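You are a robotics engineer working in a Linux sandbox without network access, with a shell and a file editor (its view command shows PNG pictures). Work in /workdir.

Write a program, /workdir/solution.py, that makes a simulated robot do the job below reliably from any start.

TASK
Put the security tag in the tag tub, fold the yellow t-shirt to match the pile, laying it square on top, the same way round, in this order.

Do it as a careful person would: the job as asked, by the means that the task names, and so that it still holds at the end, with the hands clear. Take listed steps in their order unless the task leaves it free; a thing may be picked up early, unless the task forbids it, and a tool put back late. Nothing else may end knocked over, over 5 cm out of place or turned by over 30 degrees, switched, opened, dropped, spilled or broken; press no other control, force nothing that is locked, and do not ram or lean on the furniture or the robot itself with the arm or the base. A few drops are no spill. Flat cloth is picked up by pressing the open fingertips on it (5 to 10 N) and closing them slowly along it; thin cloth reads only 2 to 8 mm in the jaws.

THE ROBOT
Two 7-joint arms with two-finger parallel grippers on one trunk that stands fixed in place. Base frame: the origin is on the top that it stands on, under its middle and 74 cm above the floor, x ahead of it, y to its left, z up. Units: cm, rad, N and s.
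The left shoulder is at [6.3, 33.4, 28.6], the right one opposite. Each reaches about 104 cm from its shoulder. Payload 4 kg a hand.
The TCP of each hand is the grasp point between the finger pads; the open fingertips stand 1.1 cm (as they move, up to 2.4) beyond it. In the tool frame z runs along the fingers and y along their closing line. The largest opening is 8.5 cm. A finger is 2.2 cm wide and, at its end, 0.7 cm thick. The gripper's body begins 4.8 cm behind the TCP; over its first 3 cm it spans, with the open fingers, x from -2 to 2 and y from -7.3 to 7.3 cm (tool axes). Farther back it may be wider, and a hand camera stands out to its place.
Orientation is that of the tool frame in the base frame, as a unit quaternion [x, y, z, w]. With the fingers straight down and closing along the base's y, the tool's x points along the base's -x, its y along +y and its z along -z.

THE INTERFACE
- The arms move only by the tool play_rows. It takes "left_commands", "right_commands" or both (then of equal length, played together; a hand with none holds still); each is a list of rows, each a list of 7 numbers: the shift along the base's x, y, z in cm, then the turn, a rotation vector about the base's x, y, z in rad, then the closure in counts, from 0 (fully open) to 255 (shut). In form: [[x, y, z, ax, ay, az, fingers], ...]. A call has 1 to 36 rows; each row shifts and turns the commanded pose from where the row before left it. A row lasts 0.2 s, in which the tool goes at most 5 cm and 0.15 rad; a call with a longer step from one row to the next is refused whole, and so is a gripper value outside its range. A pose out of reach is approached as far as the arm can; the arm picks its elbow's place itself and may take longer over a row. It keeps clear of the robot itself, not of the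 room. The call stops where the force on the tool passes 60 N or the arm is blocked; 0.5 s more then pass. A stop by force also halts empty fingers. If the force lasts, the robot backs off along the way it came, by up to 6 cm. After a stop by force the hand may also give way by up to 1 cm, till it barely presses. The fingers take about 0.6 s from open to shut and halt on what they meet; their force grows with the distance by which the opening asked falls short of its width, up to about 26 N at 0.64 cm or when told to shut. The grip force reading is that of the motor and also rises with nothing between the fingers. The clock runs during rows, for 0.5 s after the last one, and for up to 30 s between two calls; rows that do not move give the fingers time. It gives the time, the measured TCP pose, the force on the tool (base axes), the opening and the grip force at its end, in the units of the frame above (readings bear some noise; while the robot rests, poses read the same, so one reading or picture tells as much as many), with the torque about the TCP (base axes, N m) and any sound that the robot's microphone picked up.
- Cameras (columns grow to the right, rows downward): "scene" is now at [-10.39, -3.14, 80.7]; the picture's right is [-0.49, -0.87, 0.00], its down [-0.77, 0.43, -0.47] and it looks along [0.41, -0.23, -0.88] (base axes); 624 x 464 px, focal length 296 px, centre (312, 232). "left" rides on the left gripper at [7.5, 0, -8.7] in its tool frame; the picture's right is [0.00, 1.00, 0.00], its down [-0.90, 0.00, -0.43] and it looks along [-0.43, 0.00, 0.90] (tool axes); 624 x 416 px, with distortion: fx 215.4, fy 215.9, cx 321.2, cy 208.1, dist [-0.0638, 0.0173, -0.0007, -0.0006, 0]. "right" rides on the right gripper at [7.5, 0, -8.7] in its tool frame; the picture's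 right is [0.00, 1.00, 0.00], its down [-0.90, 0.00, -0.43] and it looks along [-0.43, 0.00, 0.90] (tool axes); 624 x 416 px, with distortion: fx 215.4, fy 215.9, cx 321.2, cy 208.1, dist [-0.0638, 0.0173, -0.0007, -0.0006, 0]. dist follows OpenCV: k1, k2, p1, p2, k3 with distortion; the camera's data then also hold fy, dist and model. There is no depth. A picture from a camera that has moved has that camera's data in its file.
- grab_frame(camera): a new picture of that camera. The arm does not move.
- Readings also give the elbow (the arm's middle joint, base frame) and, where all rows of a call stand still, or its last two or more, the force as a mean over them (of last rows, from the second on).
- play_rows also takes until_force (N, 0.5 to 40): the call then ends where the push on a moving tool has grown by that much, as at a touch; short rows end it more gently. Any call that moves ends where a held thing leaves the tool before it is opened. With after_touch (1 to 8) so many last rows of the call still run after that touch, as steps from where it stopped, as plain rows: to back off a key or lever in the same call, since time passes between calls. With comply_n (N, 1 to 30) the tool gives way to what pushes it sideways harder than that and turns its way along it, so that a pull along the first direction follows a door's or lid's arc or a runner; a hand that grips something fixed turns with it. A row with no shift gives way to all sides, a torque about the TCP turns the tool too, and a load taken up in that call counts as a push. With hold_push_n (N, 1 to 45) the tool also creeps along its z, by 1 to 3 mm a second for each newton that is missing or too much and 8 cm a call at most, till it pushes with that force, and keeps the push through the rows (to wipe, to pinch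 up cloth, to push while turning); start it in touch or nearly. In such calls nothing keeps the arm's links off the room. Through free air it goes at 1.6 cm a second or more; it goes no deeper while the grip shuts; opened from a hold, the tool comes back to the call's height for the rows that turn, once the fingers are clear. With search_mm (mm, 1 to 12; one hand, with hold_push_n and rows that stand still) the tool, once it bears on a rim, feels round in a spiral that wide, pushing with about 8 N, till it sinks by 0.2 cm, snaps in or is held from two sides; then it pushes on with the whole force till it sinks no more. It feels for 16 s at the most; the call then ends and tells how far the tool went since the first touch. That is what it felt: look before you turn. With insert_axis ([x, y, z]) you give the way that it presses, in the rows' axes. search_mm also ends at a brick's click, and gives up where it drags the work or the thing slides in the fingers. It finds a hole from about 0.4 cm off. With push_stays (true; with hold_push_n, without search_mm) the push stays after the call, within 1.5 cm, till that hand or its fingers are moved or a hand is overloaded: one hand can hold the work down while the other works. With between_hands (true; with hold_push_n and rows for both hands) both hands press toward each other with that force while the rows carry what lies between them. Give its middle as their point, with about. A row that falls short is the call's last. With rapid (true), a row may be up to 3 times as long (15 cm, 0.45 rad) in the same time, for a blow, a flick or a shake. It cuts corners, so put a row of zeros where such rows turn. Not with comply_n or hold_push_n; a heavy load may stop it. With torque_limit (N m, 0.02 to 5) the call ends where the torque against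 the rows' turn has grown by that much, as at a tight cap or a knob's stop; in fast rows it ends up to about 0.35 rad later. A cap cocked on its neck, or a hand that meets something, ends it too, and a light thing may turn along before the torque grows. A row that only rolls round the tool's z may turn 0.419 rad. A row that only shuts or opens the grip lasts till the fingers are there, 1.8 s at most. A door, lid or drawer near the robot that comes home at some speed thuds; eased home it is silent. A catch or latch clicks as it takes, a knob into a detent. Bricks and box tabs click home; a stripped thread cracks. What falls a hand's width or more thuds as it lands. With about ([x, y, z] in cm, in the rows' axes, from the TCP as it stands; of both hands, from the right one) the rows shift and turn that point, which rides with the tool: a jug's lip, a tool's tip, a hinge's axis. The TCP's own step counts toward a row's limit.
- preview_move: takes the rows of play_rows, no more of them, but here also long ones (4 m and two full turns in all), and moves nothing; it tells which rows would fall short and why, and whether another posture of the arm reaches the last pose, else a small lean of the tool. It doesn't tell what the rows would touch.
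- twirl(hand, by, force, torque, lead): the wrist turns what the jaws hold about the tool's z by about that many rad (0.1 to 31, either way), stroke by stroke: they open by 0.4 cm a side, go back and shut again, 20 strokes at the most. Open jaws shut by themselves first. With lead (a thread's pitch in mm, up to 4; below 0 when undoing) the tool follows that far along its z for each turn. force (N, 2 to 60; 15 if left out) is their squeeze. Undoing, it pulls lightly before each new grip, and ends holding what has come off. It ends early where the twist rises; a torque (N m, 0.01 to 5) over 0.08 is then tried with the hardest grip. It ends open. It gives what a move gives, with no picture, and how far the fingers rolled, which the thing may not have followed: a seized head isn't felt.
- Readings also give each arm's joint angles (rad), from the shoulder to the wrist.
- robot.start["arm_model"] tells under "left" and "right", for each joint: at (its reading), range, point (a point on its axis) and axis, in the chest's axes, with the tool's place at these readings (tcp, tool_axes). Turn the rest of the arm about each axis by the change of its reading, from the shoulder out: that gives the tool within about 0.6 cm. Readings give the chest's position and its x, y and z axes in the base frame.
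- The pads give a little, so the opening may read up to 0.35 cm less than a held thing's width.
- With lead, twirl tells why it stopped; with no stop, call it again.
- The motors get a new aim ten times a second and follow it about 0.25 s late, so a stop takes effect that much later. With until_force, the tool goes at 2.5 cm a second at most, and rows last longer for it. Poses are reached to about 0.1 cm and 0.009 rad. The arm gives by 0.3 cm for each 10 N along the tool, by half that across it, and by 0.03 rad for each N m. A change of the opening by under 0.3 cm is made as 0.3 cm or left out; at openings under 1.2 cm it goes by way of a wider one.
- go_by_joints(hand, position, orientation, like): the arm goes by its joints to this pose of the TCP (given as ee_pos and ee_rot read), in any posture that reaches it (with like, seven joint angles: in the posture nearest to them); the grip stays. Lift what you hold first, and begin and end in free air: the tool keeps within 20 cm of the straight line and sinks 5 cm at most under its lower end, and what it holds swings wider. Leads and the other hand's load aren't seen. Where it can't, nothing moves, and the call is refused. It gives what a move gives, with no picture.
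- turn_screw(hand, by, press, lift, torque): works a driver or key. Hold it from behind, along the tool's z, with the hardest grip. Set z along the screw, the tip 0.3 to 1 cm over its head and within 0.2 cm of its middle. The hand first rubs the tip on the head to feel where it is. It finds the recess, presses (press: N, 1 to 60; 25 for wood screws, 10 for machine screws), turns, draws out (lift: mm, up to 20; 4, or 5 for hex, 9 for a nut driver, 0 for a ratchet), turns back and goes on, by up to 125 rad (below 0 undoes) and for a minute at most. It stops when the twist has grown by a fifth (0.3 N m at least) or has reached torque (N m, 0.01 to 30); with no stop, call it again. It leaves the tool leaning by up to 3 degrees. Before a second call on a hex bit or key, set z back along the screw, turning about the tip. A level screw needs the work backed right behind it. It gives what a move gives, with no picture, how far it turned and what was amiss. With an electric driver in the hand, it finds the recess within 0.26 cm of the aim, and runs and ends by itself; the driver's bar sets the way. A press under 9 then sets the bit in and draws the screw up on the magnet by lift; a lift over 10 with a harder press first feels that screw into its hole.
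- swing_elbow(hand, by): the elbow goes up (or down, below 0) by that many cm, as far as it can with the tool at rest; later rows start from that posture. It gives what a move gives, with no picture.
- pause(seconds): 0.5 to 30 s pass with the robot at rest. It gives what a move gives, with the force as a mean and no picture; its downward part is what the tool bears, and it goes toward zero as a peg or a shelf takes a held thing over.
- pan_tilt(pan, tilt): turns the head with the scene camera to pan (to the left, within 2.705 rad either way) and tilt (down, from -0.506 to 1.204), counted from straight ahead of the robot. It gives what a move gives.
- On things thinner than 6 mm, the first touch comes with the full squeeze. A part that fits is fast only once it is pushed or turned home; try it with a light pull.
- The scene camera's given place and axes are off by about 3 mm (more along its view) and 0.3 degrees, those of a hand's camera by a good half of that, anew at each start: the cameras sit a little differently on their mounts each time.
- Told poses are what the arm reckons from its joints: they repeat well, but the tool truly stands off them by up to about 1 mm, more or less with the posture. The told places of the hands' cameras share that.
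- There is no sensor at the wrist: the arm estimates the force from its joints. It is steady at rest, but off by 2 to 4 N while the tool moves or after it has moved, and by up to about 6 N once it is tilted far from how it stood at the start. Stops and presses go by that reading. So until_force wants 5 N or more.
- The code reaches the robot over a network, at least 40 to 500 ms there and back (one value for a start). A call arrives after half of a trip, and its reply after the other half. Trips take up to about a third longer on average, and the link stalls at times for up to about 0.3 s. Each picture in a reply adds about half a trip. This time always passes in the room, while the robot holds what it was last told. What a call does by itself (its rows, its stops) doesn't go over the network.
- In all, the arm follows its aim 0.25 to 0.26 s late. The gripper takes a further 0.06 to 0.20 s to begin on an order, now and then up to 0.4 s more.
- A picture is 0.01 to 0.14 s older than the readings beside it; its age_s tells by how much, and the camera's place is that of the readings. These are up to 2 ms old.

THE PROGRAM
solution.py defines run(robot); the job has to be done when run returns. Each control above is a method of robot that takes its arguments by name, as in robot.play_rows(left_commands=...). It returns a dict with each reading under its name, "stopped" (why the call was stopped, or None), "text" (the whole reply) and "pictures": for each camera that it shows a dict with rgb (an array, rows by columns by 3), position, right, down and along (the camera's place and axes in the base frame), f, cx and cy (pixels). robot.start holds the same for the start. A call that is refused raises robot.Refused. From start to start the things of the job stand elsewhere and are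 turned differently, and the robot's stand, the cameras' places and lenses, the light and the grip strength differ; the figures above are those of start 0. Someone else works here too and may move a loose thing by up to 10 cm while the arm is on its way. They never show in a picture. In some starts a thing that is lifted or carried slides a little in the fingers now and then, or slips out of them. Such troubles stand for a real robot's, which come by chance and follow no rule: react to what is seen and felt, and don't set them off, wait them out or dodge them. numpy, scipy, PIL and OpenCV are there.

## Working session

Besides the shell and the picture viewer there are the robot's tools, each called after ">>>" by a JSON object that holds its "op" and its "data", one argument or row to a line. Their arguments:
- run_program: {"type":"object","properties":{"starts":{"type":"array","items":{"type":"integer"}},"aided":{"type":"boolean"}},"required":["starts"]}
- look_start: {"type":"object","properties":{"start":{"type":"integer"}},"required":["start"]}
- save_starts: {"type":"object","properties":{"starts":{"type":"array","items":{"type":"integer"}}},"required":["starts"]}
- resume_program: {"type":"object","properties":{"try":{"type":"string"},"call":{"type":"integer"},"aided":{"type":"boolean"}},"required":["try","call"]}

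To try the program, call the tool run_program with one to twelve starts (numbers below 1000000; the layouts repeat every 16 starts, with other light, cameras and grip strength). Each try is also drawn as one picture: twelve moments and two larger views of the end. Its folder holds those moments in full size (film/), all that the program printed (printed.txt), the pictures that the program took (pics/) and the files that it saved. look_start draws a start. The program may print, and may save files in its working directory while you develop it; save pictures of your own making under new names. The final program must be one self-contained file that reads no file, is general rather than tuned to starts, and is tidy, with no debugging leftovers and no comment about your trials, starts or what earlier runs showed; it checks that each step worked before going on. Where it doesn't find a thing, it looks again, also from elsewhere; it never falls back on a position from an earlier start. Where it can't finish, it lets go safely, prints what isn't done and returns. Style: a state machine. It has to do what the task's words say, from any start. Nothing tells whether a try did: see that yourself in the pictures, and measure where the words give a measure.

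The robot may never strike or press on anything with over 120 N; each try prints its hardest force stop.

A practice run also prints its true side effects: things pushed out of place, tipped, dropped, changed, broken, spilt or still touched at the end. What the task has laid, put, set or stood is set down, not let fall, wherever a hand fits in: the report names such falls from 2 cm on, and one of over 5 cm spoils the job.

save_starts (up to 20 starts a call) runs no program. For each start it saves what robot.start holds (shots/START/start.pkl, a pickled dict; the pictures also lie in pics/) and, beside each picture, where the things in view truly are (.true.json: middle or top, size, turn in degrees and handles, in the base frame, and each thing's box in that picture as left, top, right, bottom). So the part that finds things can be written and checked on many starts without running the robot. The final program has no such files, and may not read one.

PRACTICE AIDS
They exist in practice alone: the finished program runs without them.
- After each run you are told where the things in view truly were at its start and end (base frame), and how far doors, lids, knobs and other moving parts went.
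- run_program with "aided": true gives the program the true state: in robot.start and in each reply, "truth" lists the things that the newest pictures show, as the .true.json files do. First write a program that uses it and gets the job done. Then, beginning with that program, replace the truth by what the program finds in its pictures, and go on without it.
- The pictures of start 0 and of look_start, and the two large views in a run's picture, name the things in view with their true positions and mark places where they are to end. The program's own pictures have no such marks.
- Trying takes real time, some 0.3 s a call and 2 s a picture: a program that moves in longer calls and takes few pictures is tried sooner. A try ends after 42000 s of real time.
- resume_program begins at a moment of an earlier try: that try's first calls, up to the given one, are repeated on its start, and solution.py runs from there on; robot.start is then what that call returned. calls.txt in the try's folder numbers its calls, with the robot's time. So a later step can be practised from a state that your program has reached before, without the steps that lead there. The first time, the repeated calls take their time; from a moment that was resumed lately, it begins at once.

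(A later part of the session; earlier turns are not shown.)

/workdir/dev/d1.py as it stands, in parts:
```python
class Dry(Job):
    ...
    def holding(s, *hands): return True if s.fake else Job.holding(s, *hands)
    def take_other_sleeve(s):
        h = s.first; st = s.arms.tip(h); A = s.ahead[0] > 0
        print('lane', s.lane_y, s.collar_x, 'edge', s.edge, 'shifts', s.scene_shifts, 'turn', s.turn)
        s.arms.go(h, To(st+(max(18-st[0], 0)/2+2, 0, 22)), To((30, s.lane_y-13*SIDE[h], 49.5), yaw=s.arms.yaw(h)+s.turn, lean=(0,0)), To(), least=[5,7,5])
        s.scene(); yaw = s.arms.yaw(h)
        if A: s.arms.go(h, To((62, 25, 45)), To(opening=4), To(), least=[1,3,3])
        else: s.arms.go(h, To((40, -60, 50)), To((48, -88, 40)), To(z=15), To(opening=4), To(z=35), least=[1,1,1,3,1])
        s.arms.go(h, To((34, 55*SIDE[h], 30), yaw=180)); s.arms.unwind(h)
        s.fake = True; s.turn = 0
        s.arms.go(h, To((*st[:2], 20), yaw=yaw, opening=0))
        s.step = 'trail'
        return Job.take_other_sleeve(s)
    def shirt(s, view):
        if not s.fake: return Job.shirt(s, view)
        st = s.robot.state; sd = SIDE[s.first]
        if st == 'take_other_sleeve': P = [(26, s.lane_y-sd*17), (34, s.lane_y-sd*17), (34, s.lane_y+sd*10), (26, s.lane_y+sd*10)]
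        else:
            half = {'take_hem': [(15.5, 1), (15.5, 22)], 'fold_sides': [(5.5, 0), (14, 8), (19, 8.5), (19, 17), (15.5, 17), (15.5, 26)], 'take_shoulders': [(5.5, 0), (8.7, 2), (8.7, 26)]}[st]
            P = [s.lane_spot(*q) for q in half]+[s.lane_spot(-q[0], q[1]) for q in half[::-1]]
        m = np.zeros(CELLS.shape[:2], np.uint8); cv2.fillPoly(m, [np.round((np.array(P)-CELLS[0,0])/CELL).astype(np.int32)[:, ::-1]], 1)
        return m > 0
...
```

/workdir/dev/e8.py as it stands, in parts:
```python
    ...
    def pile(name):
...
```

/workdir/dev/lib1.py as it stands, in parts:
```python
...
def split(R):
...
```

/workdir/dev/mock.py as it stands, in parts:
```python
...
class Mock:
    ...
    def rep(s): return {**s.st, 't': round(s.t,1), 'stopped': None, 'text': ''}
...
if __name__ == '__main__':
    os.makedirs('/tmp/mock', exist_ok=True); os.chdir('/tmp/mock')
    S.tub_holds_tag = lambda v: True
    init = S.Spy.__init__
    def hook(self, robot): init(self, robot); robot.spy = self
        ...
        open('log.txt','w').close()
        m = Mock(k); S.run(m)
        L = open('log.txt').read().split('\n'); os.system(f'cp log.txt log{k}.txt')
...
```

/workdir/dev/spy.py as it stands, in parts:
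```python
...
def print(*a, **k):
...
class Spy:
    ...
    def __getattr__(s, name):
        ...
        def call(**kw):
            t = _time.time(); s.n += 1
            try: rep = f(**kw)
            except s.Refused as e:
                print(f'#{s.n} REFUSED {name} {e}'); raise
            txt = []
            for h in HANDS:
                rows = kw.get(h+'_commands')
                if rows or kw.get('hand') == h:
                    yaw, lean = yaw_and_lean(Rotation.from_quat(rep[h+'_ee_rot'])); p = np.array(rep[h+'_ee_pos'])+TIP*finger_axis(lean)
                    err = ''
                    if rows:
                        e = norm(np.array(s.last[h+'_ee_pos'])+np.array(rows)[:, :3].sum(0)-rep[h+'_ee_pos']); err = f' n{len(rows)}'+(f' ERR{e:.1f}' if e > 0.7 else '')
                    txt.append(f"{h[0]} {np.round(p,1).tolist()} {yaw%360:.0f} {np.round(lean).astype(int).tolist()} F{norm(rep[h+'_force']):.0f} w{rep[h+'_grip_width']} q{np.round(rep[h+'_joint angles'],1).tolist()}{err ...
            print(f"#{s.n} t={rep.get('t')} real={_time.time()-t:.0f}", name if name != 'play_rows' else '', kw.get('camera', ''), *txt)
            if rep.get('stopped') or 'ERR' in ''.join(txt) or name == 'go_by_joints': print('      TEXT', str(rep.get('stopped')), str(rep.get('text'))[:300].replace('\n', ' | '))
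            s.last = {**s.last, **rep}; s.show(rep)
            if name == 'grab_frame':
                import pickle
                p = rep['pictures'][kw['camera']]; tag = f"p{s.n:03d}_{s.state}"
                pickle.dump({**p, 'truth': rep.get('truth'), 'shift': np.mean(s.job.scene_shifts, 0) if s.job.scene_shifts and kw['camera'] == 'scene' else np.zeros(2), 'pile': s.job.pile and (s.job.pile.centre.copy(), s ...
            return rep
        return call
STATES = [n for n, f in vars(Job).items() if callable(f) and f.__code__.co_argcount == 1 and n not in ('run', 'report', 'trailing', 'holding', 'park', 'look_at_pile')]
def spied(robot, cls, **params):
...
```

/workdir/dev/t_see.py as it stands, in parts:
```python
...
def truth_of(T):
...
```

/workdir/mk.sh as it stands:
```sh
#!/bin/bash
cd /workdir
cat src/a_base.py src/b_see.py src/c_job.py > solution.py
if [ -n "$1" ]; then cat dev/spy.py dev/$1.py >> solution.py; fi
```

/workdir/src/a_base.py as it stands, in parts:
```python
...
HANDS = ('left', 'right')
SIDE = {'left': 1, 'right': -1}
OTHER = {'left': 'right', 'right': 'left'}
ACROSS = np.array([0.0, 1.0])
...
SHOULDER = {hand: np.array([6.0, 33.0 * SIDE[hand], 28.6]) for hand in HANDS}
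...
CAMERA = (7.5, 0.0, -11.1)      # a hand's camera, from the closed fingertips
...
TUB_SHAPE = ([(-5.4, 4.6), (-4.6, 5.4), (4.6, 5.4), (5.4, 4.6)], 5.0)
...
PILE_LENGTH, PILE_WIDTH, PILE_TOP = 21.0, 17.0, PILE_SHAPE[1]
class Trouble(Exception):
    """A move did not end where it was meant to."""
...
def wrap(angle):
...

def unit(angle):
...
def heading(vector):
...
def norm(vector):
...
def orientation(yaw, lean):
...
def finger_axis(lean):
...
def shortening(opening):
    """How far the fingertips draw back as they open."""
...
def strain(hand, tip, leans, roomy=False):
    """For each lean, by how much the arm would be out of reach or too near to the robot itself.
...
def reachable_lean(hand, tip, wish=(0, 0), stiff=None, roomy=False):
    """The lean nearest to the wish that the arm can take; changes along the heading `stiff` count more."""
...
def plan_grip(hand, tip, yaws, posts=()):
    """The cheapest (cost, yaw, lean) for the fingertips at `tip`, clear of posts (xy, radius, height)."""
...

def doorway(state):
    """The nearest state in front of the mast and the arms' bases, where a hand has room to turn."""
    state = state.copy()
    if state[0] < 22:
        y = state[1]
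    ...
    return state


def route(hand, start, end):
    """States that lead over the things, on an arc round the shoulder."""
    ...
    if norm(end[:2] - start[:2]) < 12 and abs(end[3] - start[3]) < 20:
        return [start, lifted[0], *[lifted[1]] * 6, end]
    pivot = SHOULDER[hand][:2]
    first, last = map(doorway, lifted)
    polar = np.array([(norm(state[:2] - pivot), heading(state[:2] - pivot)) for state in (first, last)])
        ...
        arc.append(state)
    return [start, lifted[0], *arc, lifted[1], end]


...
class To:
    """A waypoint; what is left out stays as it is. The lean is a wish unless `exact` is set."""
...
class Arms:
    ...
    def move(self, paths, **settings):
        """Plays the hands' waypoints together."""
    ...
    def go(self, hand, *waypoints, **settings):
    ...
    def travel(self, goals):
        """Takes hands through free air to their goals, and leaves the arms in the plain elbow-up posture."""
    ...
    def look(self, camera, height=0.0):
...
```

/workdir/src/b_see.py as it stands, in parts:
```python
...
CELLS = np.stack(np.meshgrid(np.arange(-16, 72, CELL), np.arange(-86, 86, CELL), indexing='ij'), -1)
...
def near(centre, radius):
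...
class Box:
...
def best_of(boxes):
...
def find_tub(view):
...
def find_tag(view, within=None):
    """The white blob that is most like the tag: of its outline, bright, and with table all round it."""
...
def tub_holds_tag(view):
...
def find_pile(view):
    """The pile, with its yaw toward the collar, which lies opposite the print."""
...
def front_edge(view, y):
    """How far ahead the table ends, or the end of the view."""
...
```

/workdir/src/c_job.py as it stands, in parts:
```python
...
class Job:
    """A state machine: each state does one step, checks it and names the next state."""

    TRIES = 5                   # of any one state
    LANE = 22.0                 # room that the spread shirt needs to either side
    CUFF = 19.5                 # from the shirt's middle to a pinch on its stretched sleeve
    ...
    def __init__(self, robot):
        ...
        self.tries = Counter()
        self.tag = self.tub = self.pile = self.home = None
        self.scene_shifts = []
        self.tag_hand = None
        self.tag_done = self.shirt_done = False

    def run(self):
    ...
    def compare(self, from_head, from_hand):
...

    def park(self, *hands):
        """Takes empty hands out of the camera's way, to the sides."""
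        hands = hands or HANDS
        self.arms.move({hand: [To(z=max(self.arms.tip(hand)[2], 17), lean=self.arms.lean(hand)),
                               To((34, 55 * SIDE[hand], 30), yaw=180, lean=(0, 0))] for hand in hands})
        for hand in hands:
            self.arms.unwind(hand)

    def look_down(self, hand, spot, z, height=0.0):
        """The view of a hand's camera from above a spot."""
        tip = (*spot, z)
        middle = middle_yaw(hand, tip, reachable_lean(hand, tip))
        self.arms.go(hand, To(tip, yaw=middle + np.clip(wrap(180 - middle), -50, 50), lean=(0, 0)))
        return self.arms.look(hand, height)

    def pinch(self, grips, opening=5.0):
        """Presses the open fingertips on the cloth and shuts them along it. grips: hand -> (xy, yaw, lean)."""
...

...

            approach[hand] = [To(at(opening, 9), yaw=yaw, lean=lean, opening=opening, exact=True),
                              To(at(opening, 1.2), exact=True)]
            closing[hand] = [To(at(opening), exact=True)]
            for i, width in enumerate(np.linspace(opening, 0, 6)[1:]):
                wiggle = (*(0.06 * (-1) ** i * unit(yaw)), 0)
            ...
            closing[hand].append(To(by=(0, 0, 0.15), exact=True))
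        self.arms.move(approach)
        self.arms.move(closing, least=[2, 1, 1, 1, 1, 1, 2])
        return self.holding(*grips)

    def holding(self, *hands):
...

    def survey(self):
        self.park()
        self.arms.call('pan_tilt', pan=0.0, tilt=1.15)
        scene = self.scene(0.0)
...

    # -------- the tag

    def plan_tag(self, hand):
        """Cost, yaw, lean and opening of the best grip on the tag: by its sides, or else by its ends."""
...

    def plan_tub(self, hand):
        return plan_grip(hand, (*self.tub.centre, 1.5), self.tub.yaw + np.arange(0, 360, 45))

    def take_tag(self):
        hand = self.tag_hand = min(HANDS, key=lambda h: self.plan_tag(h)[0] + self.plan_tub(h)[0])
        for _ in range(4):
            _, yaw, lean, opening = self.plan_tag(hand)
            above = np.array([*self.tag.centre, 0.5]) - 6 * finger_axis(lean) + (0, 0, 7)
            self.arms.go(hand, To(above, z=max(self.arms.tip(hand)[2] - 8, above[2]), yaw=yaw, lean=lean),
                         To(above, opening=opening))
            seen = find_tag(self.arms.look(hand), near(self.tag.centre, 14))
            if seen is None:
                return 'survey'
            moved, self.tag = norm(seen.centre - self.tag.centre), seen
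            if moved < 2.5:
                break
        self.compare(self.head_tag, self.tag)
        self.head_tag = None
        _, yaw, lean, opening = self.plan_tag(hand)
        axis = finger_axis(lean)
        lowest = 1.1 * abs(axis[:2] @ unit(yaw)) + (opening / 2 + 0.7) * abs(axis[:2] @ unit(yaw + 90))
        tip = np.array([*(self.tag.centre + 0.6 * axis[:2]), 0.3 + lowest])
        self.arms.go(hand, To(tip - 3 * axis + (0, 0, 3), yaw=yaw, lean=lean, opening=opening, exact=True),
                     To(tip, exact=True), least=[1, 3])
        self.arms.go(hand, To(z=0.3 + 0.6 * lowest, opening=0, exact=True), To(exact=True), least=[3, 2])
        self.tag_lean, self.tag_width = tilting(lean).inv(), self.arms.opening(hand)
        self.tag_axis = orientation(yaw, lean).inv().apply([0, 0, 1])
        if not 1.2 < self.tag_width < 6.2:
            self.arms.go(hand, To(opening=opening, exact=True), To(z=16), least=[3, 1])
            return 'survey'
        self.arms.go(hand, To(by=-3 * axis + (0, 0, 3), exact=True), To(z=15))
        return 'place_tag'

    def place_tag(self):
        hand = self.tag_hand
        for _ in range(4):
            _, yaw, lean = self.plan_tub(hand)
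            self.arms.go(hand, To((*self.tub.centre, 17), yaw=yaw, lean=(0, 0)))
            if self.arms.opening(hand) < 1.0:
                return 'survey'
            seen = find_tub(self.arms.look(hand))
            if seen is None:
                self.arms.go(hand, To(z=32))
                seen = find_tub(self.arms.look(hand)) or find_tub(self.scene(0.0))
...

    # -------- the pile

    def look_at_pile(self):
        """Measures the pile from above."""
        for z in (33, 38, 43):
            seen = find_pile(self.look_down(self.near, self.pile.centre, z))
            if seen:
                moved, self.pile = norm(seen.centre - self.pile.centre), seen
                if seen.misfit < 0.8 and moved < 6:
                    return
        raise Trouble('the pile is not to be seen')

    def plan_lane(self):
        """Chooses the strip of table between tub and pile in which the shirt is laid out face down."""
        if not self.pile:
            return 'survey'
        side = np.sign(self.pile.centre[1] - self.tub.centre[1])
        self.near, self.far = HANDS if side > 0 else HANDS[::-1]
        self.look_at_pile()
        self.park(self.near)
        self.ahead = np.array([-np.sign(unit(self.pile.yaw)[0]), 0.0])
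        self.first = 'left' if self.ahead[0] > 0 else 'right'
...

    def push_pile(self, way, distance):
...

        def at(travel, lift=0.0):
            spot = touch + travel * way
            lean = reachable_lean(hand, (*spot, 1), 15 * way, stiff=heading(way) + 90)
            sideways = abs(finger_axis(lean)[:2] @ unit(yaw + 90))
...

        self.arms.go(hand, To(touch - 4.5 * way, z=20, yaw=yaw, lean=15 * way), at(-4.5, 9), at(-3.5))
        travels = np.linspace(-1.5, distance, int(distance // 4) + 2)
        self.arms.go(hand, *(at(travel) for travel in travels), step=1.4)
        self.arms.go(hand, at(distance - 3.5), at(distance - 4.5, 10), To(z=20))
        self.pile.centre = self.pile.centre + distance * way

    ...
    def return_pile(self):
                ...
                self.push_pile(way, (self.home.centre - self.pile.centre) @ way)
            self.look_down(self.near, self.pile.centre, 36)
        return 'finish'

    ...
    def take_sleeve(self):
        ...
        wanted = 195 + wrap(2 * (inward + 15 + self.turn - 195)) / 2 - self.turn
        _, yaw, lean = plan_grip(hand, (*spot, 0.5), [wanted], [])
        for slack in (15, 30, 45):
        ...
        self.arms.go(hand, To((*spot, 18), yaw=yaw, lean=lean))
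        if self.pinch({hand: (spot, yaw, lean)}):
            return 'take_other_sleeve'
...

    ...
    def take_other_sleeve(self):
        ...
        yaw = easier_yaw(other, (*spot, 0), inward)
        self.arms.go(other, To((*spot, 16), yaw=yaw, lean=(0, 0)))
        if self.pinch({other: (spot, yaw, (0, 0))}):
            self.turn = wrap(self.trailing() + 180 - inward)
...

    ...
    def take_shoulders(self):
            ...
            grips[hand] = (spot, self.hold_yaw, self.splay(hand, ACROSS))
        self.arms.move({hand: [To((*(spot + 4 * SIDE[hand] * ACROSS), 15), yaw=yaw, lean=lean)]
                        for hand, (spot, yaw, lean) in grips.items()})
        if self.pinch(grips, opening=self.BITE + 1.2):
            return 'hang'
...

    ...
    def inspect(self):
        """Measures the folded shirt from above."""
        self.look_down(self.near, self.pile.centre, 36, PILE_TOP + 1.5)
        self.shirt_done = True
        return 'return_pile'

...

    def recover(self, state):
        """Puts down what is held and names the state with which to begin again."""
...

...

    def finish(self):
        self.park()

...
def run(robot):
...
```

```bash
cd /workdir && python - <<'EOF'
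p='src/c_job.py'; s=open(p).read()
def sub(a,b,new):
    global s
    i=s.index(a); j=s.index(b,i); s=s[:i]+new+s[j:]
s=s.replace("""        self.tag_hand = None
""","""        self.head_tag = self.head_tub = self.tag_hand = None
        self.decoys = np.zeros(CELLS.shape[:2], bool)
        self.setbacks = Counter()
""")
sub("    def park(self","    def pinch(self",'''    def park(self, *hands):
        """Takes empty hands out of the camera's way, to the sides."""
        self.arms.travel({hand: To((40, 58 * SIDE[hand], 28), yaw=195 if hand == 'left' else 165, lean=(0, 0))
                          for hand in hands or HANDS})

    def look_at(self, hand, spot, height=0.0, distance=40.0):
        """The view of a hand's camera onto a spot, past the fingers, from the side away from the shoulder."""
        bearing = np.clip(heading(spot - SHOULDER[hand][:2]), -55, 55)
        leans = -np.array([0, 5, -5, 10, -10, 15, -20, 20, -30, 25, 30, 35, 40])[:, None] * unit(bearing)
        tips = np.array([*spot, height]) - orientation(bearing + 180, leans).apply(
            CAMERA + distance * np.array([-0.21, 0, 0.98]))
        best = np.argmin([strain(hand, tip, lean[None], roomy=True)[0] for tip, lean in zip(tips, leans)])
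        self.arms.travel({hand: To(tips[best], yaw=bearing + 180, lean=leans[best])})
        return self.arms.look(hand, height)

''')
s=s.replace("""            approach[hand] = [To(at(opening, 9), yaw=yaw, lean=lean, opening=opening, exact=True),
                              To(at(opening, 1.2), exact=True)]
            closing[hand] = [To(at(opening), exact=True)]
""","""            approach[hand] = To(at(opening), z=15, yaw=yaw, lean=lean, opening=opening)
            closing[hand] = [To(at(opening, 2.5), lean=lean, exact=True), To(at(opening, 1.0), exact=True),
                             To(at(opening), exact=True)]
""")
s=s.replace("""        self.arms.move(approach)
        self.arms.move(closing, least=[2, 1, 1, 1, 1, 1, 2])
""","""        self.arms.travel(approach)
        self.arms.move(closing, least=[1, 1, 2, 1, 1, 1, 1, 1, 2])
""")
sub("    def survey(self","    # -------- the tag",'''    def lookouts(self, first='left'):
        """Views of the table from the hands, one after the other."""
        for x, y in ((20, 55), (18, 15), (36, 30), (4, 55)):
            for hand in (first, OTHER[first]):
                yield self.look_at(hand, np.array([x, y * SIDE[hand]]), distance=46)
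                self.park(hand)

    def survey(self):
        """Finds the tag and the tub."""
        self.park()
        self.arms.call('pan_tilt', pan=0.0, tilt=1.15)
        scene = self.scene(0.0)
        self.edge = front_edge(scene, 0.0)
        self.tag = self.head_tag = find_tag(scene, ~self.decoys)
        self.tub = self.head_tub = find_tub(scene)
        if not self.tag and self.tub and tub_holds_tag(scene):
            return 'check_tag'
        views = self.lookouts()
        while not (self.tag and self.tub and self.tub.misfit < 2):
            view = next(views, None)
            if view is None:
                break
            self.tag = self.tag or find_tag(view, ~self.decoys)
            self.tub = best_of([self.tub, find_tub(view)])
        if not self.tub:
            return 'survey'
        self.park()
        return 'take_tag' if self.tag else 'check_tag'

''')
sub("    def take_tag(self","    # -------- the pile",'''    def take_tag(self):
        """Grips the tag low on its sides."""
        hand = self.tag_hand = min(HANDS, key=lambda h: self.plan_tag(h)[0] + self.plan_tub(h)[0] + self.setbacks[h])
        self.setbacks[hand] += 25
        for _ in range(4):
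            _, yaw, lean, opening = self.plan_tag(hand)
            self.arms.travel({hand: To(self.tag.centre - 6 * finger_axis(lean)[:2], z=15, yaw=yaw, lean=lean,
                                       opening=opening)})
            seen = find_tag(self.arms.look(hand), near(self.tag.centre, 14))
            if seen is None:
                self.decoys = near(self.tag.centre, 4)
                return 'survey'
            moved, self.tag = norm(seen.centre - self.tag.centre), seen
            if moved < 2.5:
                break
        self.compare(self.head_tag, self.tag)
        _, yaw, lean, opening = self.plan_tag(hand, self.arms.yaw(hand))
        axis = finger_axis(lean)

        def at(width):
            lowest = 1.1 * abs(axis[:2] @ unit(yaw)) + (width / 2 + 0.7) * abs(axis[:2] @ unit(yaw + 90))
            return np.array([*(self.tag.centre + 0.6 * axis[:2]), 0.25 + lowest]) + axis * shortening(width)

        self.arms.go(hand, To(at(opening) - 3 * axis + (0, 0, 3), yaw=yaw, lean=lean, opening=opening, exact=True),
                     To(at(opening), exact=True), To(at(opening - 1.8), opening=opening - 1.8, exact=True),
                     To(exact=True), To(opening=0, exact=True), To(exact=True), least=[1, 3, 3, 1, 2, 2])
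        self.tag_width = self.arms.opening(hand)
        if not 1.2 < self.tag_width < 6.2:
            self.arms.go(hand, To(opening=opening, exact=True), To(z=15), least=[3, 1])
            return 'survey'
        self.arms.go(hand, To(by=-3 * axis + (0, 0, 3), exact=True), To(z=15))
        return 'place_tag'

    def place_tag(self):
        """Lowers the tag till it touches the tub's bottom, and lets go."""
        hand = self.tag_hand
        for _ in range(4):
            _, yaw, lean = self.plan_tub(hand)
            self.arms.travel({hand: To(self.tub.centre, z=17, yaw=yaw, lean=lean)})
            if self.arms.opening(hand) < 1.0:
                return 'survey'
            seen = find_tub(self.arms.look(hand))
            if seen is None or seen.misfit > 1.5:
                seen = best_of([seen, find_tub(self.look_at(hand, self.tub.centre)), find_tub(self.scene(0.0))])
            if seen is None:
                raise Trouble('the tub is not to be seen')
            moved, self.tub = norm(seen.centre - self.tub.centre), seen
            if moved < 2.5 and norm(self.arms.tip(hand)[:2] - seen.centre) < 3:
                break
        else:
            return 'place_tag'
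        self.compare(self.head_tub, self.tub)
        axis = finger_axis(lean)
        tip = np.array([*(self.tub.centre + 2.2 * axis[:2]), 0.8])
        out = axis / axis[2] * (0.5, 0.5, 1)
        self.arms.go(hand, To(tip + 7 * out, lean=lean, exact=True), To(tip, z=4.0, exact=True))
        self.arms.go(hand, To(tip, exact=True), step=0.5, until_force=7)
        self.arms.go(hand, To(by=(0, 0, 0.3), opening=self.tag_width + 1.4, exact=True),
                     To(by=8 * out, exact=True), To(z=19), least=[4, 3, 1])
        return 'check_tag'

    def check_tag(self):
        """Looks into the tub."""
        hand = self.tag_hand or min(HANDS, key=lambda h: self.plan_tub(h)[0])
        above = norm(self.arms.tip(hand)[:2] - self.tub.centre) < 6
        self.tag_done = ((above and tub_holds_tag(self.arms.look(hand)))
                         or tub_holds_tag(self.look_at(hand, self.tub.centre, distance=32)))
        self.park(hand)
        return 'plan_lane' if self.tag_done else 'survey'

''')
sub("    def plan_tag(self","    def plan_tub(self",'''    def plan_tag(self, hand, about=None):
        """Cost, yaw, lean and opening of the best grip on the tag: by its sides, or else by its ends."""
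        plans = []
        for turn, extra, opening in ((0, 0, 5.0), (180, 0, 5.0), (90, 35, 8.2), (270, 35, 8.2)):
            if about is None or abs(wrap(self.tag.yaw + turn - about)) <= 45:
                cost, yaw, lean = plan_grip(hand, (*self.tag.centre, 0.5), [self.tag.yaw + turn],
                                            [(self.tub.centre, 7.0, TUB_SHAPE[1])])
                plans.append((cost + extra, yaw, lean, opening))
        return min(plans, key=lambda plan: plan[0])

''')
sub("    def look_at_pile(self","    def plan_lane(self",'''    def look_at_pile(self):
        """Measures the pile from above."""
        for distance in (42, 48, 54):
            seen = find_pile(self.look_at(self.near, self.pile.centre, distance=distance))
            if seen:
                moved, self.pile = norm(seen.centre - self.pile.centre), seen
                if seen.misfit < 0.9 and moved < 6:
                    return
        raise Trouble('the pile is not to be seen')

''')
s=s.replace("""        if not self.pile:
            return 'survey'
        side = np""","""        self.pile = find_pile(self.scene(0.0))
        views = self.lookouts('left' if self.tub.centre[1] < 0 else 'right')
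        while not (self.pile and self.pile.misfit < 0.9):
            view = next(views, None)
            if view is None:
                return 'plan_lane'
            self.pile = find_pile(view)
        side = np""")
s=s.replace("""        self.look_at_pile()
        self.park(self.near)
        self.ahead =""","""        self.park()
        self.ahead =""")
s=s.replace("lean = reachable_lean(hand, (*spot, 1), 15 * way, stiff=heading(way) + 90)","lean = reachable_lean(hand, (*spot, 1), 6 * way, stiff=heading(way))")
s=s.replace("""        self.arms.go(hand, To(touch - 4.5 * way, z=20, yaw=yaw, lean=15 * way), at(-4.5, 9), at(-3.5))
        travels = np.linspace(-1.5, distance, int(distance // 4) + 2)
        self.arms.go(hand, *(at(travel) for travel in travels), step=1.4)
        self.arms.go(hand, at(distance - 3.5), at(distance - 4.5, 10), To(z=20))
""","""        self.arms.travel({hand: at(-4.5, 15)})
        self.arms.go(hand, at(-4.5, 6), at(-3.5))
        travels = np.linspace(-1.5, distance, int(distance // 3) + 2)
        self.arms.go(hand, *(at(travel) for travel in travels), step=1.5)
        self.arms.go(hand, at(distance - 3.5), at(distance - 4.5, 8), To(z=15))
""")
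s=s.replace("            self.look_down(self.near, self.pile.centre, 36)\n","            self.look_at(self.near, self.pile.centre, PILE_TOP)\n")
s=s.replace("        self.look_down(self.near, self.pile.centre, 36, PILE_TOP + 1.5)\n","        self.look_at(self.near, self.pile.centre, PILE_TOP + 1.5, distance=34)\n")
sub("        _, yaw, lean = plan_grip(hand, (*spot, 0.5), [wanted], [])","        if self.pinch({hand: (spot, yaw, lean)})",'''        plans = [plan_grip(hand, (*spot, 0.5), [wanted + slack]) for slack in range(-45, 46, 15)]
        _, yaw, lean = min(plans, key=lambda plan: plan[0] + 0.6 * abs(plan[1] - wanted))
''')
s=s.replace("        self.arms.go(other, To((*spot, 16), yaw=yaw, lean=(0, 0)))\n","")
s=s.replace("""        self.arms.move({hand: [To((*(spot + 4 * SIDE[hand] * ACROSS), 15), yaw=yaw, lean=lean)]
                        for hand, (spot, yaw, lean) in grips.items()})
""","")
sub("    def recover(self","    def finish(self",'''    def put_down(self):
        """Lowers whatever the hands hold onto the table and lets go."""
        full = [hand for hand in HANDS if self.holding(hand)]
        try:
            if full:
                y = 0.0 if self.lane_y is None else self.lane_y
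                high = {hand: self.arms.tip(hand)[2] > 12 for hand in full}
                self.arms.move({hand: [To((30, y + 10 * SIDE[hand] * (len(full) - 1)) if high[hand] else None),
                                       To(z=2.0, lean=(0, 0))] for hand in full}, step=3)
        finally:
            self.arms.move({hand: [To(opening=5.0, exact=True), To(by=(0, 0, 5), exact=True)] for hand in HANDS},
                           least=[3, 1])
        self.park()

    def recover(self, state):
        """Puts down what is held and names the state with which to begin again."""
        if state == 'place_tag' and self.holding(self.tag_hand):
            return state
        try:
            self.put_down()
        except (Trouble, self.robot.Refused) as trouble:
            print(f'putting down: {trouble}')
        return self.RESTART.get(state, state)

    def give_up(self, state):
        print(f'{state}: no success in {self.TRIES} tries')
        if state == 'finish':
            return None
        self.recover('finish')
        return 'finish' if state == 'return_pile' else 'return_pile'

''')
s=s.replace("""    LANE = 22.0 ""","""    RESTART = {'take_tag': 'survey', 'place_tag': 'survey', 'take_other_sleeve': 'take_sleeve', 'spread': 'take_sleeve',
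               'lay_flat': 'take_sleeve', 'hang': 'take_sleeve', 'lay_on_pile': 'take_sleeve'}
    LANE = 22.0 """)
s=s.replace("self.tag = self.tub = self.pile = self.home = None","self.tag = self.tub = self.pile = self.home = self.lane_y = None")
open(p,'w').write(s)
p='dev/spy.py'; s=open(p).read()
s=s.replace("('run', 'report', 'trailing', 'holding', 'park', 'look_at_pile')","('run', 'report', 'trailing', 'holding', 'park', 'look_at_pile', 'put_down')")
s=s.replace("str(rep.get('text'))[:300].replace('\\n', ' | '))","' | '.join(l for l in str(rep.get('text')).split('\\n') if not l.startswith(('left_', 'right_', 't:', 'chest', 'head')))[:300])")
s=s.replace("if rep.get('stopped') or 'ERR' in ''.join(txt) or name == 'go_by_joints'","if rep.get('stopped') or 'ERR' in ''.join(txt)")
open(p,'w').write(s)
p='dev/mock.py'; s=open(p).read()
s=s.replace("    S.tub_holds_tag = lambda v: True\n","""    S.tub_holds_tag = lambda v: v.eye[2] < 999 and S.JOB.tries['place_tag'] > 0
    S.find_pile = lambda v: S.Box(S.JOB.pile.centre.copy(), PY, 0.3) if S.JOB.pile else S.Box(np.array(PC), PY, 0.3)
    ji = S.Job.__init__
    def jh(self, r): ji(self, r); S.JOB = self
    S.Job.__init__ = jh
    S.find_tag = lambda v, w=None: S.Box(np.array(G['tag']['centre'][:2]), G['tag']['yaw'], 0.3)
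    S.find_tub = lambda v: S.Box(np.array(TUB[k][:2]), TUB[k][2], 0.3)
    S.front_edge = lambda v, y: 62 if k in (2,3,4,9,11,14) else 42
    from t_see import truth_of
    TUB = {0:(27.6,-39.1,2),1:(22.4,-28.5,173),2:(19.3,26.7,119),3:(17.8,21,15),4:(19.9,19.1,-90),5:(10.1,-19.1,90),6:(10.1,-19.1,90),7:(15.1,-19.1,90),8:(10.1,-19.1,90),9:(19.9,19.1,-90),10:(24.7,-52.8,-5),11:(19.9,19.1,-90)}
    PILE = {0:(27,25,174),1:(9.9,51.8,166),2:(25.8,-51.8,-14),3:(22,-51,0),4:(11.6,-57.5,2),5:(14,52,170),6:(17.3,52,178),7:(22,63,193),8:(18,57,180),9:(25,-58,18),10:(25.7,10.6,177),11:(9,-52,-4),12:(25.3,58.6,180),13:(6.2,59,180),14:(28.7,-44.5,0),15:(13,58,180)}
""")
s=s.replace("        m = Mock(k); S.run(m)","""        G = truth_of(sum((json.load(open(f))['things'] for f in glob.glob(f'/workdir/shots/{k}/pics/*.true.json')), [])); PC, PY = PILE[k][:2], PILE[k][2]
        if k not in TUB: TUB[k] = (*G['tub']['centre'][:2], G['tub']['yaw']) if 'tub' in G else (10.1,-19.1,90)
        m = Mock(k); S.run(m)""")
s=s.replace("os.makedirs('/tmp/mock', exist_ok=True); os.chdir('/tmp/mock')","os.chdir('/workdir'); import t_see; os.makedirs('/tmp/mock', exist_ok=True); os.chdir('/tmp/mock')")
open(p,'w').write(s)
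EOF
./mk.sh d1; nproc; time python dev/mock.py 0 1 2 3 4 5 6 7 8 9 10 11 12 13 14 15 | cut -c1-220 | grep -v "NOTE survey"
```

```text
2
===== 0 t 41 survey take_tag place_tag check_tag plan_lane take_sleeve take_other_sleeve
CRASH Traceback (most recent call last):
  File "/workdir/solution.py", line 1209, in spied
    try: job.run()
         ~~~~~~~^^
  File "/workdir/solution.py", line 625, in run
    state = getattr(self, state)()
  File "/workdir/solution.py", line 1207, in wrapped
    spy.state = n; print('==', n); return f()
                                          ~^^
  File "/workdir/solution.py", line 1223, in take_other_sleeve
    s.arms.go(h, To((34, 55*SIDE[h], 30), yaw=180)); s.arms.unwind(h)
                                                     ^^^^^^^^^^^^^
AttributeError: 'Arms' object has no attribute 'unwind'


===== 1 t 46 survey take_tag place_tag check_tag plan_lane take_sleeve take_other_sleeve
CRASH Traceback (most recent call last):
  File "/workdir/solution.py", line 1209, in spied
    try: job.run()
         ~~~~~~~^^
  File "/workdir/solution.py", line 625, in run
    state = getattr(self, state)()
  File "/workdir/solution.py", line 1207, in wrapped
    spy.state = n; print('==', n); return f()
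                                          ~^^
  File "/workdir/solution.py", line 1223, in take_other_sleeve
    s.arms.go(h, To((34, 55*SIDE[h], 30), yaw=180)); s.arms.unwind(h)
                                                     ^^^^^^^^^^^^^
AttributeError: 'Arms' object has no attribute 'unwind'


===== 2 t 52 survey take_tag place_tag check_tag plan_lane take_sleeve take_other_sleeve
CRASH Traceback (most recent call last):
  File "/workdir/solution.py", line 1209, in spied
    try: job.run()
         ~~~~~~~^^
  File "/workdir/solution.py", line 625, in run
    state = getattr(self, state)()
  File "/workdir/solution.py", line 1207, in wrapped
    spy.state = n; print('==', n); return f()
                                          ~^^
  File "/workdir/solution.py", line 1223, in take_other_sleeve
    s.arms.go(h, To((34, 55*SIDE[h], 30), yaw=180)); s.arms.unwind(h)
                                                     ^^^^^^^^^^^^^
AttributeError: 'Arms' object has no attribute 'unwind'


===== 3 t 53 survey take_tag place_tag check_tag plan_lane take_sleeve take_other_sleeve
CRASH Traceback (most recent call last):
  File "/workdir/solution.py", line 1209, in spied
    try: job.run()
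         ~~~~~~~^^
  File "/workdir/solution.py", line 625, in run
    state = getattr(self, state)()
  File "/workdir/solution.py", line 1207, in wrapped
    spy.state = n; print('==', n); return f()
                                          ~^^
  File "/workdir/solution.py", line 1223, in take_other_sleeve
    s.arms.go(h, To((34, 55*SIDE[h], 30), yaw=180)); s.arms.unwind(h)
                                                     ^^^^^^^^^^^^^
AttributeError: 'Arms' object has no attribute 'unwind'


===== 4 t 54 survey take_tag place_tag check_tag plan_lane take_sleeve take_other_sleeve
   NOTE take_tag STRAIN left 2 YAW left -130 | #6 t=13.2 real=0   l [-1.5,11.3,15.0] 326 [24,-6] F0 w5 q[2.4,-0.7,1.3,1.8,0.7,1.6,1.3] n35
   NOTE place_tag STRAIN left 2 YAW left -130 | #10 t=24.1 real=0   l [19.9,19.1,17.0] 135 [-8,8] F0 w2.0 q[2.4,-0.7,1.3,1.8,0.7,1.6,0.0] n30
CRASH Traceback (most recent call last):
  File "/workdir/solution.py", line 1209, in spied
    try: job.run()
         ~~~~~~~^^
  File "/workdir/solution.py", line 625, in run
    state = getattr(self, state)()
  File "/workdir/solution.py", line 1207, in wrapped
    spy.state = n; print('==', n); return f()
                                          ~^^
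  File "/workdir/solution.py", line 1223, in take_other_sleeve
    s.arms.go(h, To((34, 55*SIDE[h], 30), yaw=180)); s.arms.unwind(h)
                                                     ^^^^^^^^^^^^^
AttributeError: 'Arms' object has no attribute 'unwind'


===== 5 t 48 survey take_tag place_tag check_tag plan_lane take_sleeve take_other_sleeve
CRASH Traceback (most recent call last):
  File "/workdir/solution.py", line 1209, in spied
    try: job.run()
         ~~~~~~~^^
  File "/workdir/solution.py", line 625, in run
    state = getattr(self, state)()
  File "/workdir/solution.py", line 1207, in wrapped
    spy.state = n; print('==', n); return f()
                                          ~^^
  File "/workdir/solution.py", line 1223, in take_other_sleeve
    s.arms.go(h, To((34, 55*SIDE[h], 30), yaw=180)); s.arms.unwind(h)
                                                     ^^^^^^^^^^^^^
AttributeError: 'Arms' object has no attribute 'unwind'


===== 6 t 46 survey take_tag place_tag check_tag plan_lane take_sleeve take_other_sleeve
CRASH Traceback (most recent call last):
  File "/workdir/solution.py", line 1209, in spied
    try: job.run()
         ~~~~~~~^^
  File "/workdir/solution.py", line 625, in run
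    state = getattr(self, state)()
  File "/workdir/solution.py", line 1207, in wrapped
    spy.state = n; print('==', n); return f()
                                          ~^^
  File "/workdir/solution.py", line 1223, in take_other_sleeve
    s.arms.go(h, To((34, 55*SIDE[h], 30), yaw=180)); s.arms.unwind(h)
                                                     ^^^^^^^^^^^^^
AttributeError: 'Arms' object has no attribute 'unwind'


===== 7 t 47 survey take_tag place_tag check_tag plan_lane take_sleeve take_other_sleeve
CRASH Traceback (most recent call last):
  File "/workdir/solution.py", line 1209, in spied
    try: job.run()
         ~~~~~~~^^
  File "/workdir/solution.py", line 625, in run
    state = getattr(self, state)()
  File "/workdir/solution.py", line 1207, in wrapped
    spy.state = n; print('==', n); return f()
                                          ~^^
  File "/workdir/solution.py", line 1223, in take_other_sleeve
    s.arms.go(h, To((34, 55*SIDE[h], 30), yaw=180)); s.arms.unwind(h)
                                                     ^^^^^^^^^^^^^
AttributeError: 'Arms' object has no attribute 'unwind'


===== 8 t 45 survey take_tag place_tag check_tag plan_lane take_sleeve take_other_sleeve
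CRASH Traceback (most recent call last):
  File "/workdir/solution.py", line 1209, in spied
    try: job.run()
         ~~~~~~~^^
  File "/workdir/solution.py", line 625, in run
    state = getattr(self, state)()
  File "/workdir/solution.py", line 1207, in wrapped
    spy.state = n; print('==', n); return f()
                                          ~^^
  File "/workdir/solution.py", line 1223, in take_other_sleeve
    s.arms.go(h, To((34, 55*SIDE[h], 30), yaw=180)); s.arms.unwind(h)
                                                     ^^^^^^^^^^^^^
AttributeError: 'Arms' object has no attribute 'unwind'


===== 9 t 50 survey take_tag place_tag check_tag plan_lane take_sleeve take_other_sleeve
   NOTE take_tag STRAIN left 6 STRAIN left 8 | #4 t=11.8 real=0   l [2.2,19.1,15.0] 49 [20,20] F0 w5 q[-0.9,0.6,-1.5,1.7,0.6,1.4,0.2] n25
   NOTE place_tag STRAIN left 4 STRAIN left 6 | #9 t=20.5 real=0   l [19.9,19.1,17.0] 135 [-8,8] F0 w2.0 q[-0.9,0.6,-1.5,1.7,0.6,1.4,0.0] n18
CRASH Traceback (most recent call last):
  File "/workdir/solution.py", line 1209, in spied
    try: job.run()
         ~~~~~~~^^
  File "/workdir/solution.py", line 625, in run
    state = getattr(self, state)()
  File "/workdir/solution.py", line 1207, in wrapped
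    spy.state = n; print('==', n); return f()
                                          ~^^
  File "/workdir/solution.py", line 1223, in take_other_sleeve
    s.arms.go(h, To((34, 55*SIDE[h], 30), yaw=180)); s.arms.unwind(h)
                                                     ^^^^^^^^^^^^^
AttributeError: 'Arms' object has no attribute 'unwind'


===== 10 t 42 survey take_tag place_tag check_tag plan_lane take_sleeve take_other_sleeve
CRASH Traceback (most recent call last):
  File "/workdir/solution.py", line 1209, in spied
    try: job.run()
         ~~~~~~~^^
  File "/workdir/solution.py", line 625, in run
    state = getattr(self, state)()
  File "/workdir/solution.py", line 1207, in wrapped
    spy.state = n; print('==', n); return f()
                                          ~^^
  File "/workdir/solution.py", line 1223, in take_other_sleeve
    s.arms.go(h, To((34, 55*SIDE[h], 30), yaw=180)); s.arms.unwind(h)
                                                     ^^^^^^^^^^^^^
AttributeError: 'Arms' object has no attribute 'unwind'


===== 11 t 51 survey take_tag place_tag check_tag plan_lane take_sleeve take_other_sleeve
   NOTE take_tag STRAIN left 2 STRAIN left 4 | #4 t=11.6 real=0   l [0.7,18.5,15.0] 30 [24,14] F0 w5 q[-0.1,0.1,-0.3,1.7,0.0,1.3,0.3] n26
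   NOTE place_tag STRAIN left 2 STRAIN left 4 | #9 t=21.1 real=0   l [19.9,19.1,17.0] 135 [-8,8] F0 w2.0 q[-0.1,0.1,-0.3,1.7,0.0,1.3,-0.0] n22
CRASH Traceback (most recent call last):
  File "/workdir/solution.py", line 1209, in spied
    try: job.run()
         ~~~~~~~^^
  File "/workdir/solution.py", line 625, in run
    state = getattr(self, state)()
  File "/workdir/solution.py", line 1207, in wrapped
    spy.state = n; print('==', n); return f()
                                          ~^^
  File "/workdir/solution.py", line 1223, in take_other_sleeve
    s.arms.go(h, To((34, 55*SIDE[h], 30), yaw=180)); s.arms.unwind(h)
                                                     ^^^^^^^^^^^^^
AttributeError: 'Arms' object has no attribute 'unwind'


===== 12 t 46 survey take_tag place_tag check_tag plan_lane take_sleeve take_other_sleeve
CRASH Traceback (most recent call last):
  File "/workdir/solution.py", line 1209, in spied
    try: job.run()
         ~~~~~~~^^
  File "/workdir/solution.py", line 625, in run
    state = getattr(self, state)()
  File "/workdir/solution.py", line 1207, in wrapped
    spy.state = n; print('==', n); return f()
                                          ~^^
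  File "/workdir/solution.py", line 1223, in take_other_sleeve
    s.arms.go(h, To((34, 55*SIDE[h], 30), yaw=180)); s.arms.unwind(h)
                                                     ^^^^^^^^^^^^^
AttributeError: 'Arms' object has no attribute 'unwind'


===== 13 t 47 survey take_tag place_tag check_tag plan_lane take_sleeve take_other_sleeve
CRASH Traceback (most recent call last):
  File "/workdir/solution.py", line 1209, in spied
    try: job.run()
         ~~~~~~~^^
  File "/workdir/solution.py", line 625, in run
    state = getattr(self, state)()
  File "/workdir/solution.py", line 1207, in wrapped
    spy.state = n; print('==', n); return f()
                                          ~^^
  File "/workdir/solution.py", line 1223, in take_other_sleeve
    s.arms.go(h, To((34, 55*SIDE[h], 30), yaw=180)); s.arms.unwind(h)
                                                     ^^^^^^^^^^^^^
AttributeError: 'Arms' object has no attribute 'unwind'


===== 14 t 51 survey take_tag place_tag check_tag plan_lane take_sleeve take_other_sleeve
CRASH Traceback (most recent call last):
  File "/workdir/solution.py", line 1209, in spied
    try: job.run()
         ~~~~~~~^^
  File "/workdir/solution.py", line 625, in run
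    state = getattr(self, state)()
  File "/workdir/solution.py", line 1207, in wrapped
    spy.state = n; print('==', n); return f()
                                          ~^^
  File "/workdir/solution.py", line 1223, in take_other_sleeve
    s.arms.go(h, To((34, 55*SIDE[h], 30), yaw=180)); s.arms.unwind(h)
                                                     ^^^^^^^^^^^^^
AttributeError: 'Arms' object has no attribute 'unwind'


===== 15 t 44 survey take_tag place_tag check_tag plan_lane take_sleeve take_other_sleeve
CRASH Traceback (most recent call last):
  File "/workdir/solution.py", line 1209, in spied
    try: job.run()
         ~~~~~~~^^
  File "/workdir/solution.py", line 625, in run
    state = getattr(self, state)()
  File "/workdir/solution.py", line 1207, in wrapped
    spy.state = n; print('==', n); return f()
                                          ~^^
  File "/workdir/solution.py", line 1223, in take_other_sleeve
    s.arms.go(h, To((34, 55*SIDE[h], 30), yaw=180)); s.arms.unwind(h)
                                                     ^^^^^^^^^^^^^
AttributeError: 'Arms' object has no attribute 'unwind'


real	0m20.005s
user	0m18.247s
sys	0m1.414s
```

```bash
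cd /workdir && python - <<'EOF'
p='src/a_base.py'; s=open(p).read()
i=s.index("def doorway("); j=s.index("def route(")
s=s[:i]+'''def doorway(hand, state):
    """The nearest state in front of the mast and the arms' bases, where a hand has room to turn."""
    state = state.copy()
    if state[0] < 22:
        out = state[1] * SIDE[hand]
        state[:2] = 24, SIDE[hand] * (np.clip(out, -18, 6) if abs(out) < 33 else np.sign(out) * max(abs(out), 56))
    return state


'''+s[j:]
s=s.replace("return [start, lifted[0], *[lifted[1]] * 6, end]","return [start, lifted[0], *[lifted[1]] * 8, end]")
s=s.replace("first, last = map(doorway, lifted)","first, last = (doorway(hand, state) for state in lifted)")
s=s.replace("""    return [start, lifted[0], *arc, lifted[1], end]
""","""    out, back = (lifted[0] + arc[0]) / 2, (arc[-1] + lifted[1]) / 2
    for state in (out, back):
        state[4:6] = reachable_lean(hand, state, state[4:6])
    return [start, lifted[0], out, *arc, back, lifted[1], end]
""")
open(p,'w').write(s)
p='dev/d1.py'; s=open(p).read()
i=s.index("    def take_other_sleeve(s):"); j=s.index("    def shirt(s, view)")
s=s[:i]+'''    def take_other_sleeve(s):
        s.fake = True
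        return Job.take_other_sleeve(s)
'''+s[j:]
open(p,'w').write(s)
EOF
./mk.sh d1; python dev/mock.py 0 1 2 3 4 5 6 7 8 9 10 11 12 13 14 15 | cut -c1-190 | grep -v "NOTE survey" | sed 's/ q\[.*//; s/survey take_tag place_tag check_tag plan_lane take_sleeve take_other_sleeve spread take_hem lay_flat fold_sides fetch_pile take_shoulders hang lay_on_pile/ALL/' | head -90
```

```text
===== 0 t 151 ALL inspect return_pile f
   NOTE spread CLEARANCE -3.0 | #27 t=59.7 real=0   l [40.0,58.0,28.0] 195 [0,0] F0 w5
   NOTE lay_flat CLEARANCE -4.1 | #34 t=84.1 real=0   l [40.0,58.0,28.0] 195 [0,0] F0 w5
   NOTE take_shoulders YAW left 130 | #49 t=118.5 real=0   l [38.1,-3.0,15.0] 270 [0,-18] F0 w5
   NOTE take_shoulders YAW left 130 | #50 t=121.6 real=0   l [38.1,-2.9,0.4] 270 [0,-18] F0 w0.3
   NOTE hang YAW left 130 | #51 t=125.5 real=0   l [30.1,-2.8,47.0] 270 [0,-28] F0 w0.3
===== 1 t 198 ALL inspect return_pile f
   NOTE spread CLEARANCE -6.0 | #30 t=64.3 real=0   l [40.0,58.0,28.0] 195 [0,0] F0 w5
   NOTE lay_flat CLEARANCE -6.0 | #38 t=88.7 real=0   l [40.0,58.0,28.0] 195 [0,0] F0 w5
   NOTE lay_on_pile STRAIN right 2 | #73 t=163.8 real=0   l [21.3,50.6,17.9] 256 [-7,-27] F0 w5
   NOTE lay_on_pile CLEARANCE -1.5 | #75 t=171.8 real=0   r [40.0,-58.0,28.0] 165 [0,0] F0 w5
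===== 2 t 174 ALL inspect return_pile f
===== 3 t 194 ALL inspect return_pile f
===== 4 t 200 ALL inspect return_pile f
   NOTE take_tag YAW left -130 | #6 t=13.2 real=0   l [-1.5,11.3,15.0] 326 [24,-6] F0 w5
   NOTE place_tag YAW left -130 | #10 t=24.9 real=0   l [19.9,19.1,17.0] 135 [-8,8] F0 w2.0
   NOTE take_shoulders CLEARANCE 1.0 | #71 t=148.0 real=0   l [30.9,-4.9,15.0] 90 [0,-26] F0 w5
   NOTE take_shoulders CLEARANCE 1.4 | #73 t=151.1 real=0   l [30.9,-4.6,0.6] 90 [0,-26] F0 w0.3
===== 5 t 198 ALL inspect return_pile f
   NOTE spread CLEARANCE -3.1 | #28 t=67.1 real=0   l [40.0,58.0,28.0] 195 [0,0] F0 w5
   NOTE lay_flat CLEARANCE -4.1 | #35 t=91.9 real=0   l [40.0,58.0,28.0] 195 [0,0] F0 w5
   NOTE lay_on_pile CLEARANCE -1.6 | #69 t=172.4 real=0   r [40.0,-58.0,28.0] 165 [0,0] F0 w5
===== 6 t 193 ALL inspect return_pile f
   NOTE spread CLEARANCE -3.1 | #28 t=65.5 real=0   l [40.0,58.0,28.0] 195 [0,0] F0 w5
   NOTE lay_flat CLEARANCE -4.1 | #35 t=90.3 real=0   l [40.0,58.0,28.0] 195 [0,0] F0 w5
===== 7 t 194 ALL inspect return_pile f
   NOTE spread CLEARANCE -3.1 | #27 t=66.3 real=0   l [40.0,58.0,28.0] 195 [0,0] F0 w5
   NOTE lay_flat CLEARANCE -4.1 | #34 t=91.1 real=0   l [40.0,58.0,28.0] 195 [0,0] F0 w5
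===== 8 t 196 ALL inspect return_pile f
   NOTE spread CLEARANCE -2.7 | #27 t=64.1 real=0   l [40.0,58.0,28.0] 195 [0,0] F0 w5
   NOTE lay_flat CLEARANCE -4.1 | #34 t=88.9 real=0   l [40.0,58.0,28.0] 195 [0,0] F0 w5
===== 9 t 191 ALL inspect return_pile f
   NOTE take_tag STRAIN left 2 STRAIN left 8 | #4 t=12.2 real=0   l [2.2,19.1,15.0] 49 [20,20] F0 w5
   NOTE place_tag STRAIN left 8 | #9 t=21.7 real=0   l [19.9,19.1,17.0] 135 [-8,8] F0 w2.0
   NOTE take_shoulders CLEARANCE 1.0 | #65 t=142.4 real=0   l [30.9,-4.9,15.0] 90 [0,-26] F0 w5
   NOTE take_shoulders CLEARANCE 1.4 | #67 t=145.5 real=0   l [30.9,-4.6,0.6] 90 [0,-26] F0 w0.3
===== 10 t 156 ALL inspect return_pile 
   NOTE take_shoulders YAW left 130 YAW left 140 | #49 t=122.5 real=0   l [38.1,-17.5,15.0] 270 [0,-18] F0 w5
   NOTE take_shoulders YAW left 140 | #50 t=125.6 real=0   l [38.1,-17.4,0.4] 270 [0,-18] F0 w0.3
   NOTE hang YAW left 140 YAW left 150 | #51 t=129.5 real=0   l [30.1,-17.3,47.0] 270 [0,-28] F0 w0.3
   NOTE lay_on_pile YAW left 130 YAW left 140 | #52 t=133.2 real=0   l [19.0,16.3,47.3] 267 [-1,-28] F0 w0.3
===== 11 t 200 ALL inspect return_pile 
   NOTE take_tag STRAIN left 4 | #4 t=11.8 real=0   l [0.7,18.5,15.0] 30 [24,14] F0 w5
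   NOTE place_tag STRAIN left 6 | #9 t=22.1 real=0   l [19.9,19.1,17.0] 135 [-8,8] F0 w2.0
   NOTE take_shoulders CLEARANCE 1.0 | #63 t=147.6 real=0   l [30.9,-4.9,15.0] 90 [0,-26] F0 w5
   NOTE take_shoulders CLEARANCE 1.4 | #64 t=150.7 real=0   l [30.9,-4.6,0.6] 90 [0,-26] F0 w0.3
===== 12 t 193 ALL inspect return_pile 
   NOTE spread CLEARANCE -3.1 | #27 t=65.9 real=0   l [40.0,58.0,28.0] 195 [0,0] F0 w5
   NOTE lay_flat CLEARANCE -4.1 | #34 t=90.7 real=0   l [40.0,58.0,28.0] 195 [0,0] F0 w5
===== 13 t 205 ALL inspect return_pile 
   NOTE spread CLEARANCE -3.1 | #28 t=66.7 real=0   l [40.0,58.0,28.0] 195 [0,0] F0 w5
   NOTE lay_flat CLEARANCE -4.1 | #35 t=91.5 real=0   l [40.0,58.0,28.0] 195 [0,0] F0 w5
===== 14 t 149 ALL inspect return_pile 
===== 15 t 198 ALL inspect return_pile 
   NOTE spread CLEARANCE -2.8 | #27 t=62.9 real=0   l [40.0,58.0,28.0] 195 [0,0] F0 w5
   NOTE lay_flat CLEARANCE -4.5 | #34 t=87.7 real=0   l [40.0,58.0,28.0] 195 [0,0] F0 w5
```

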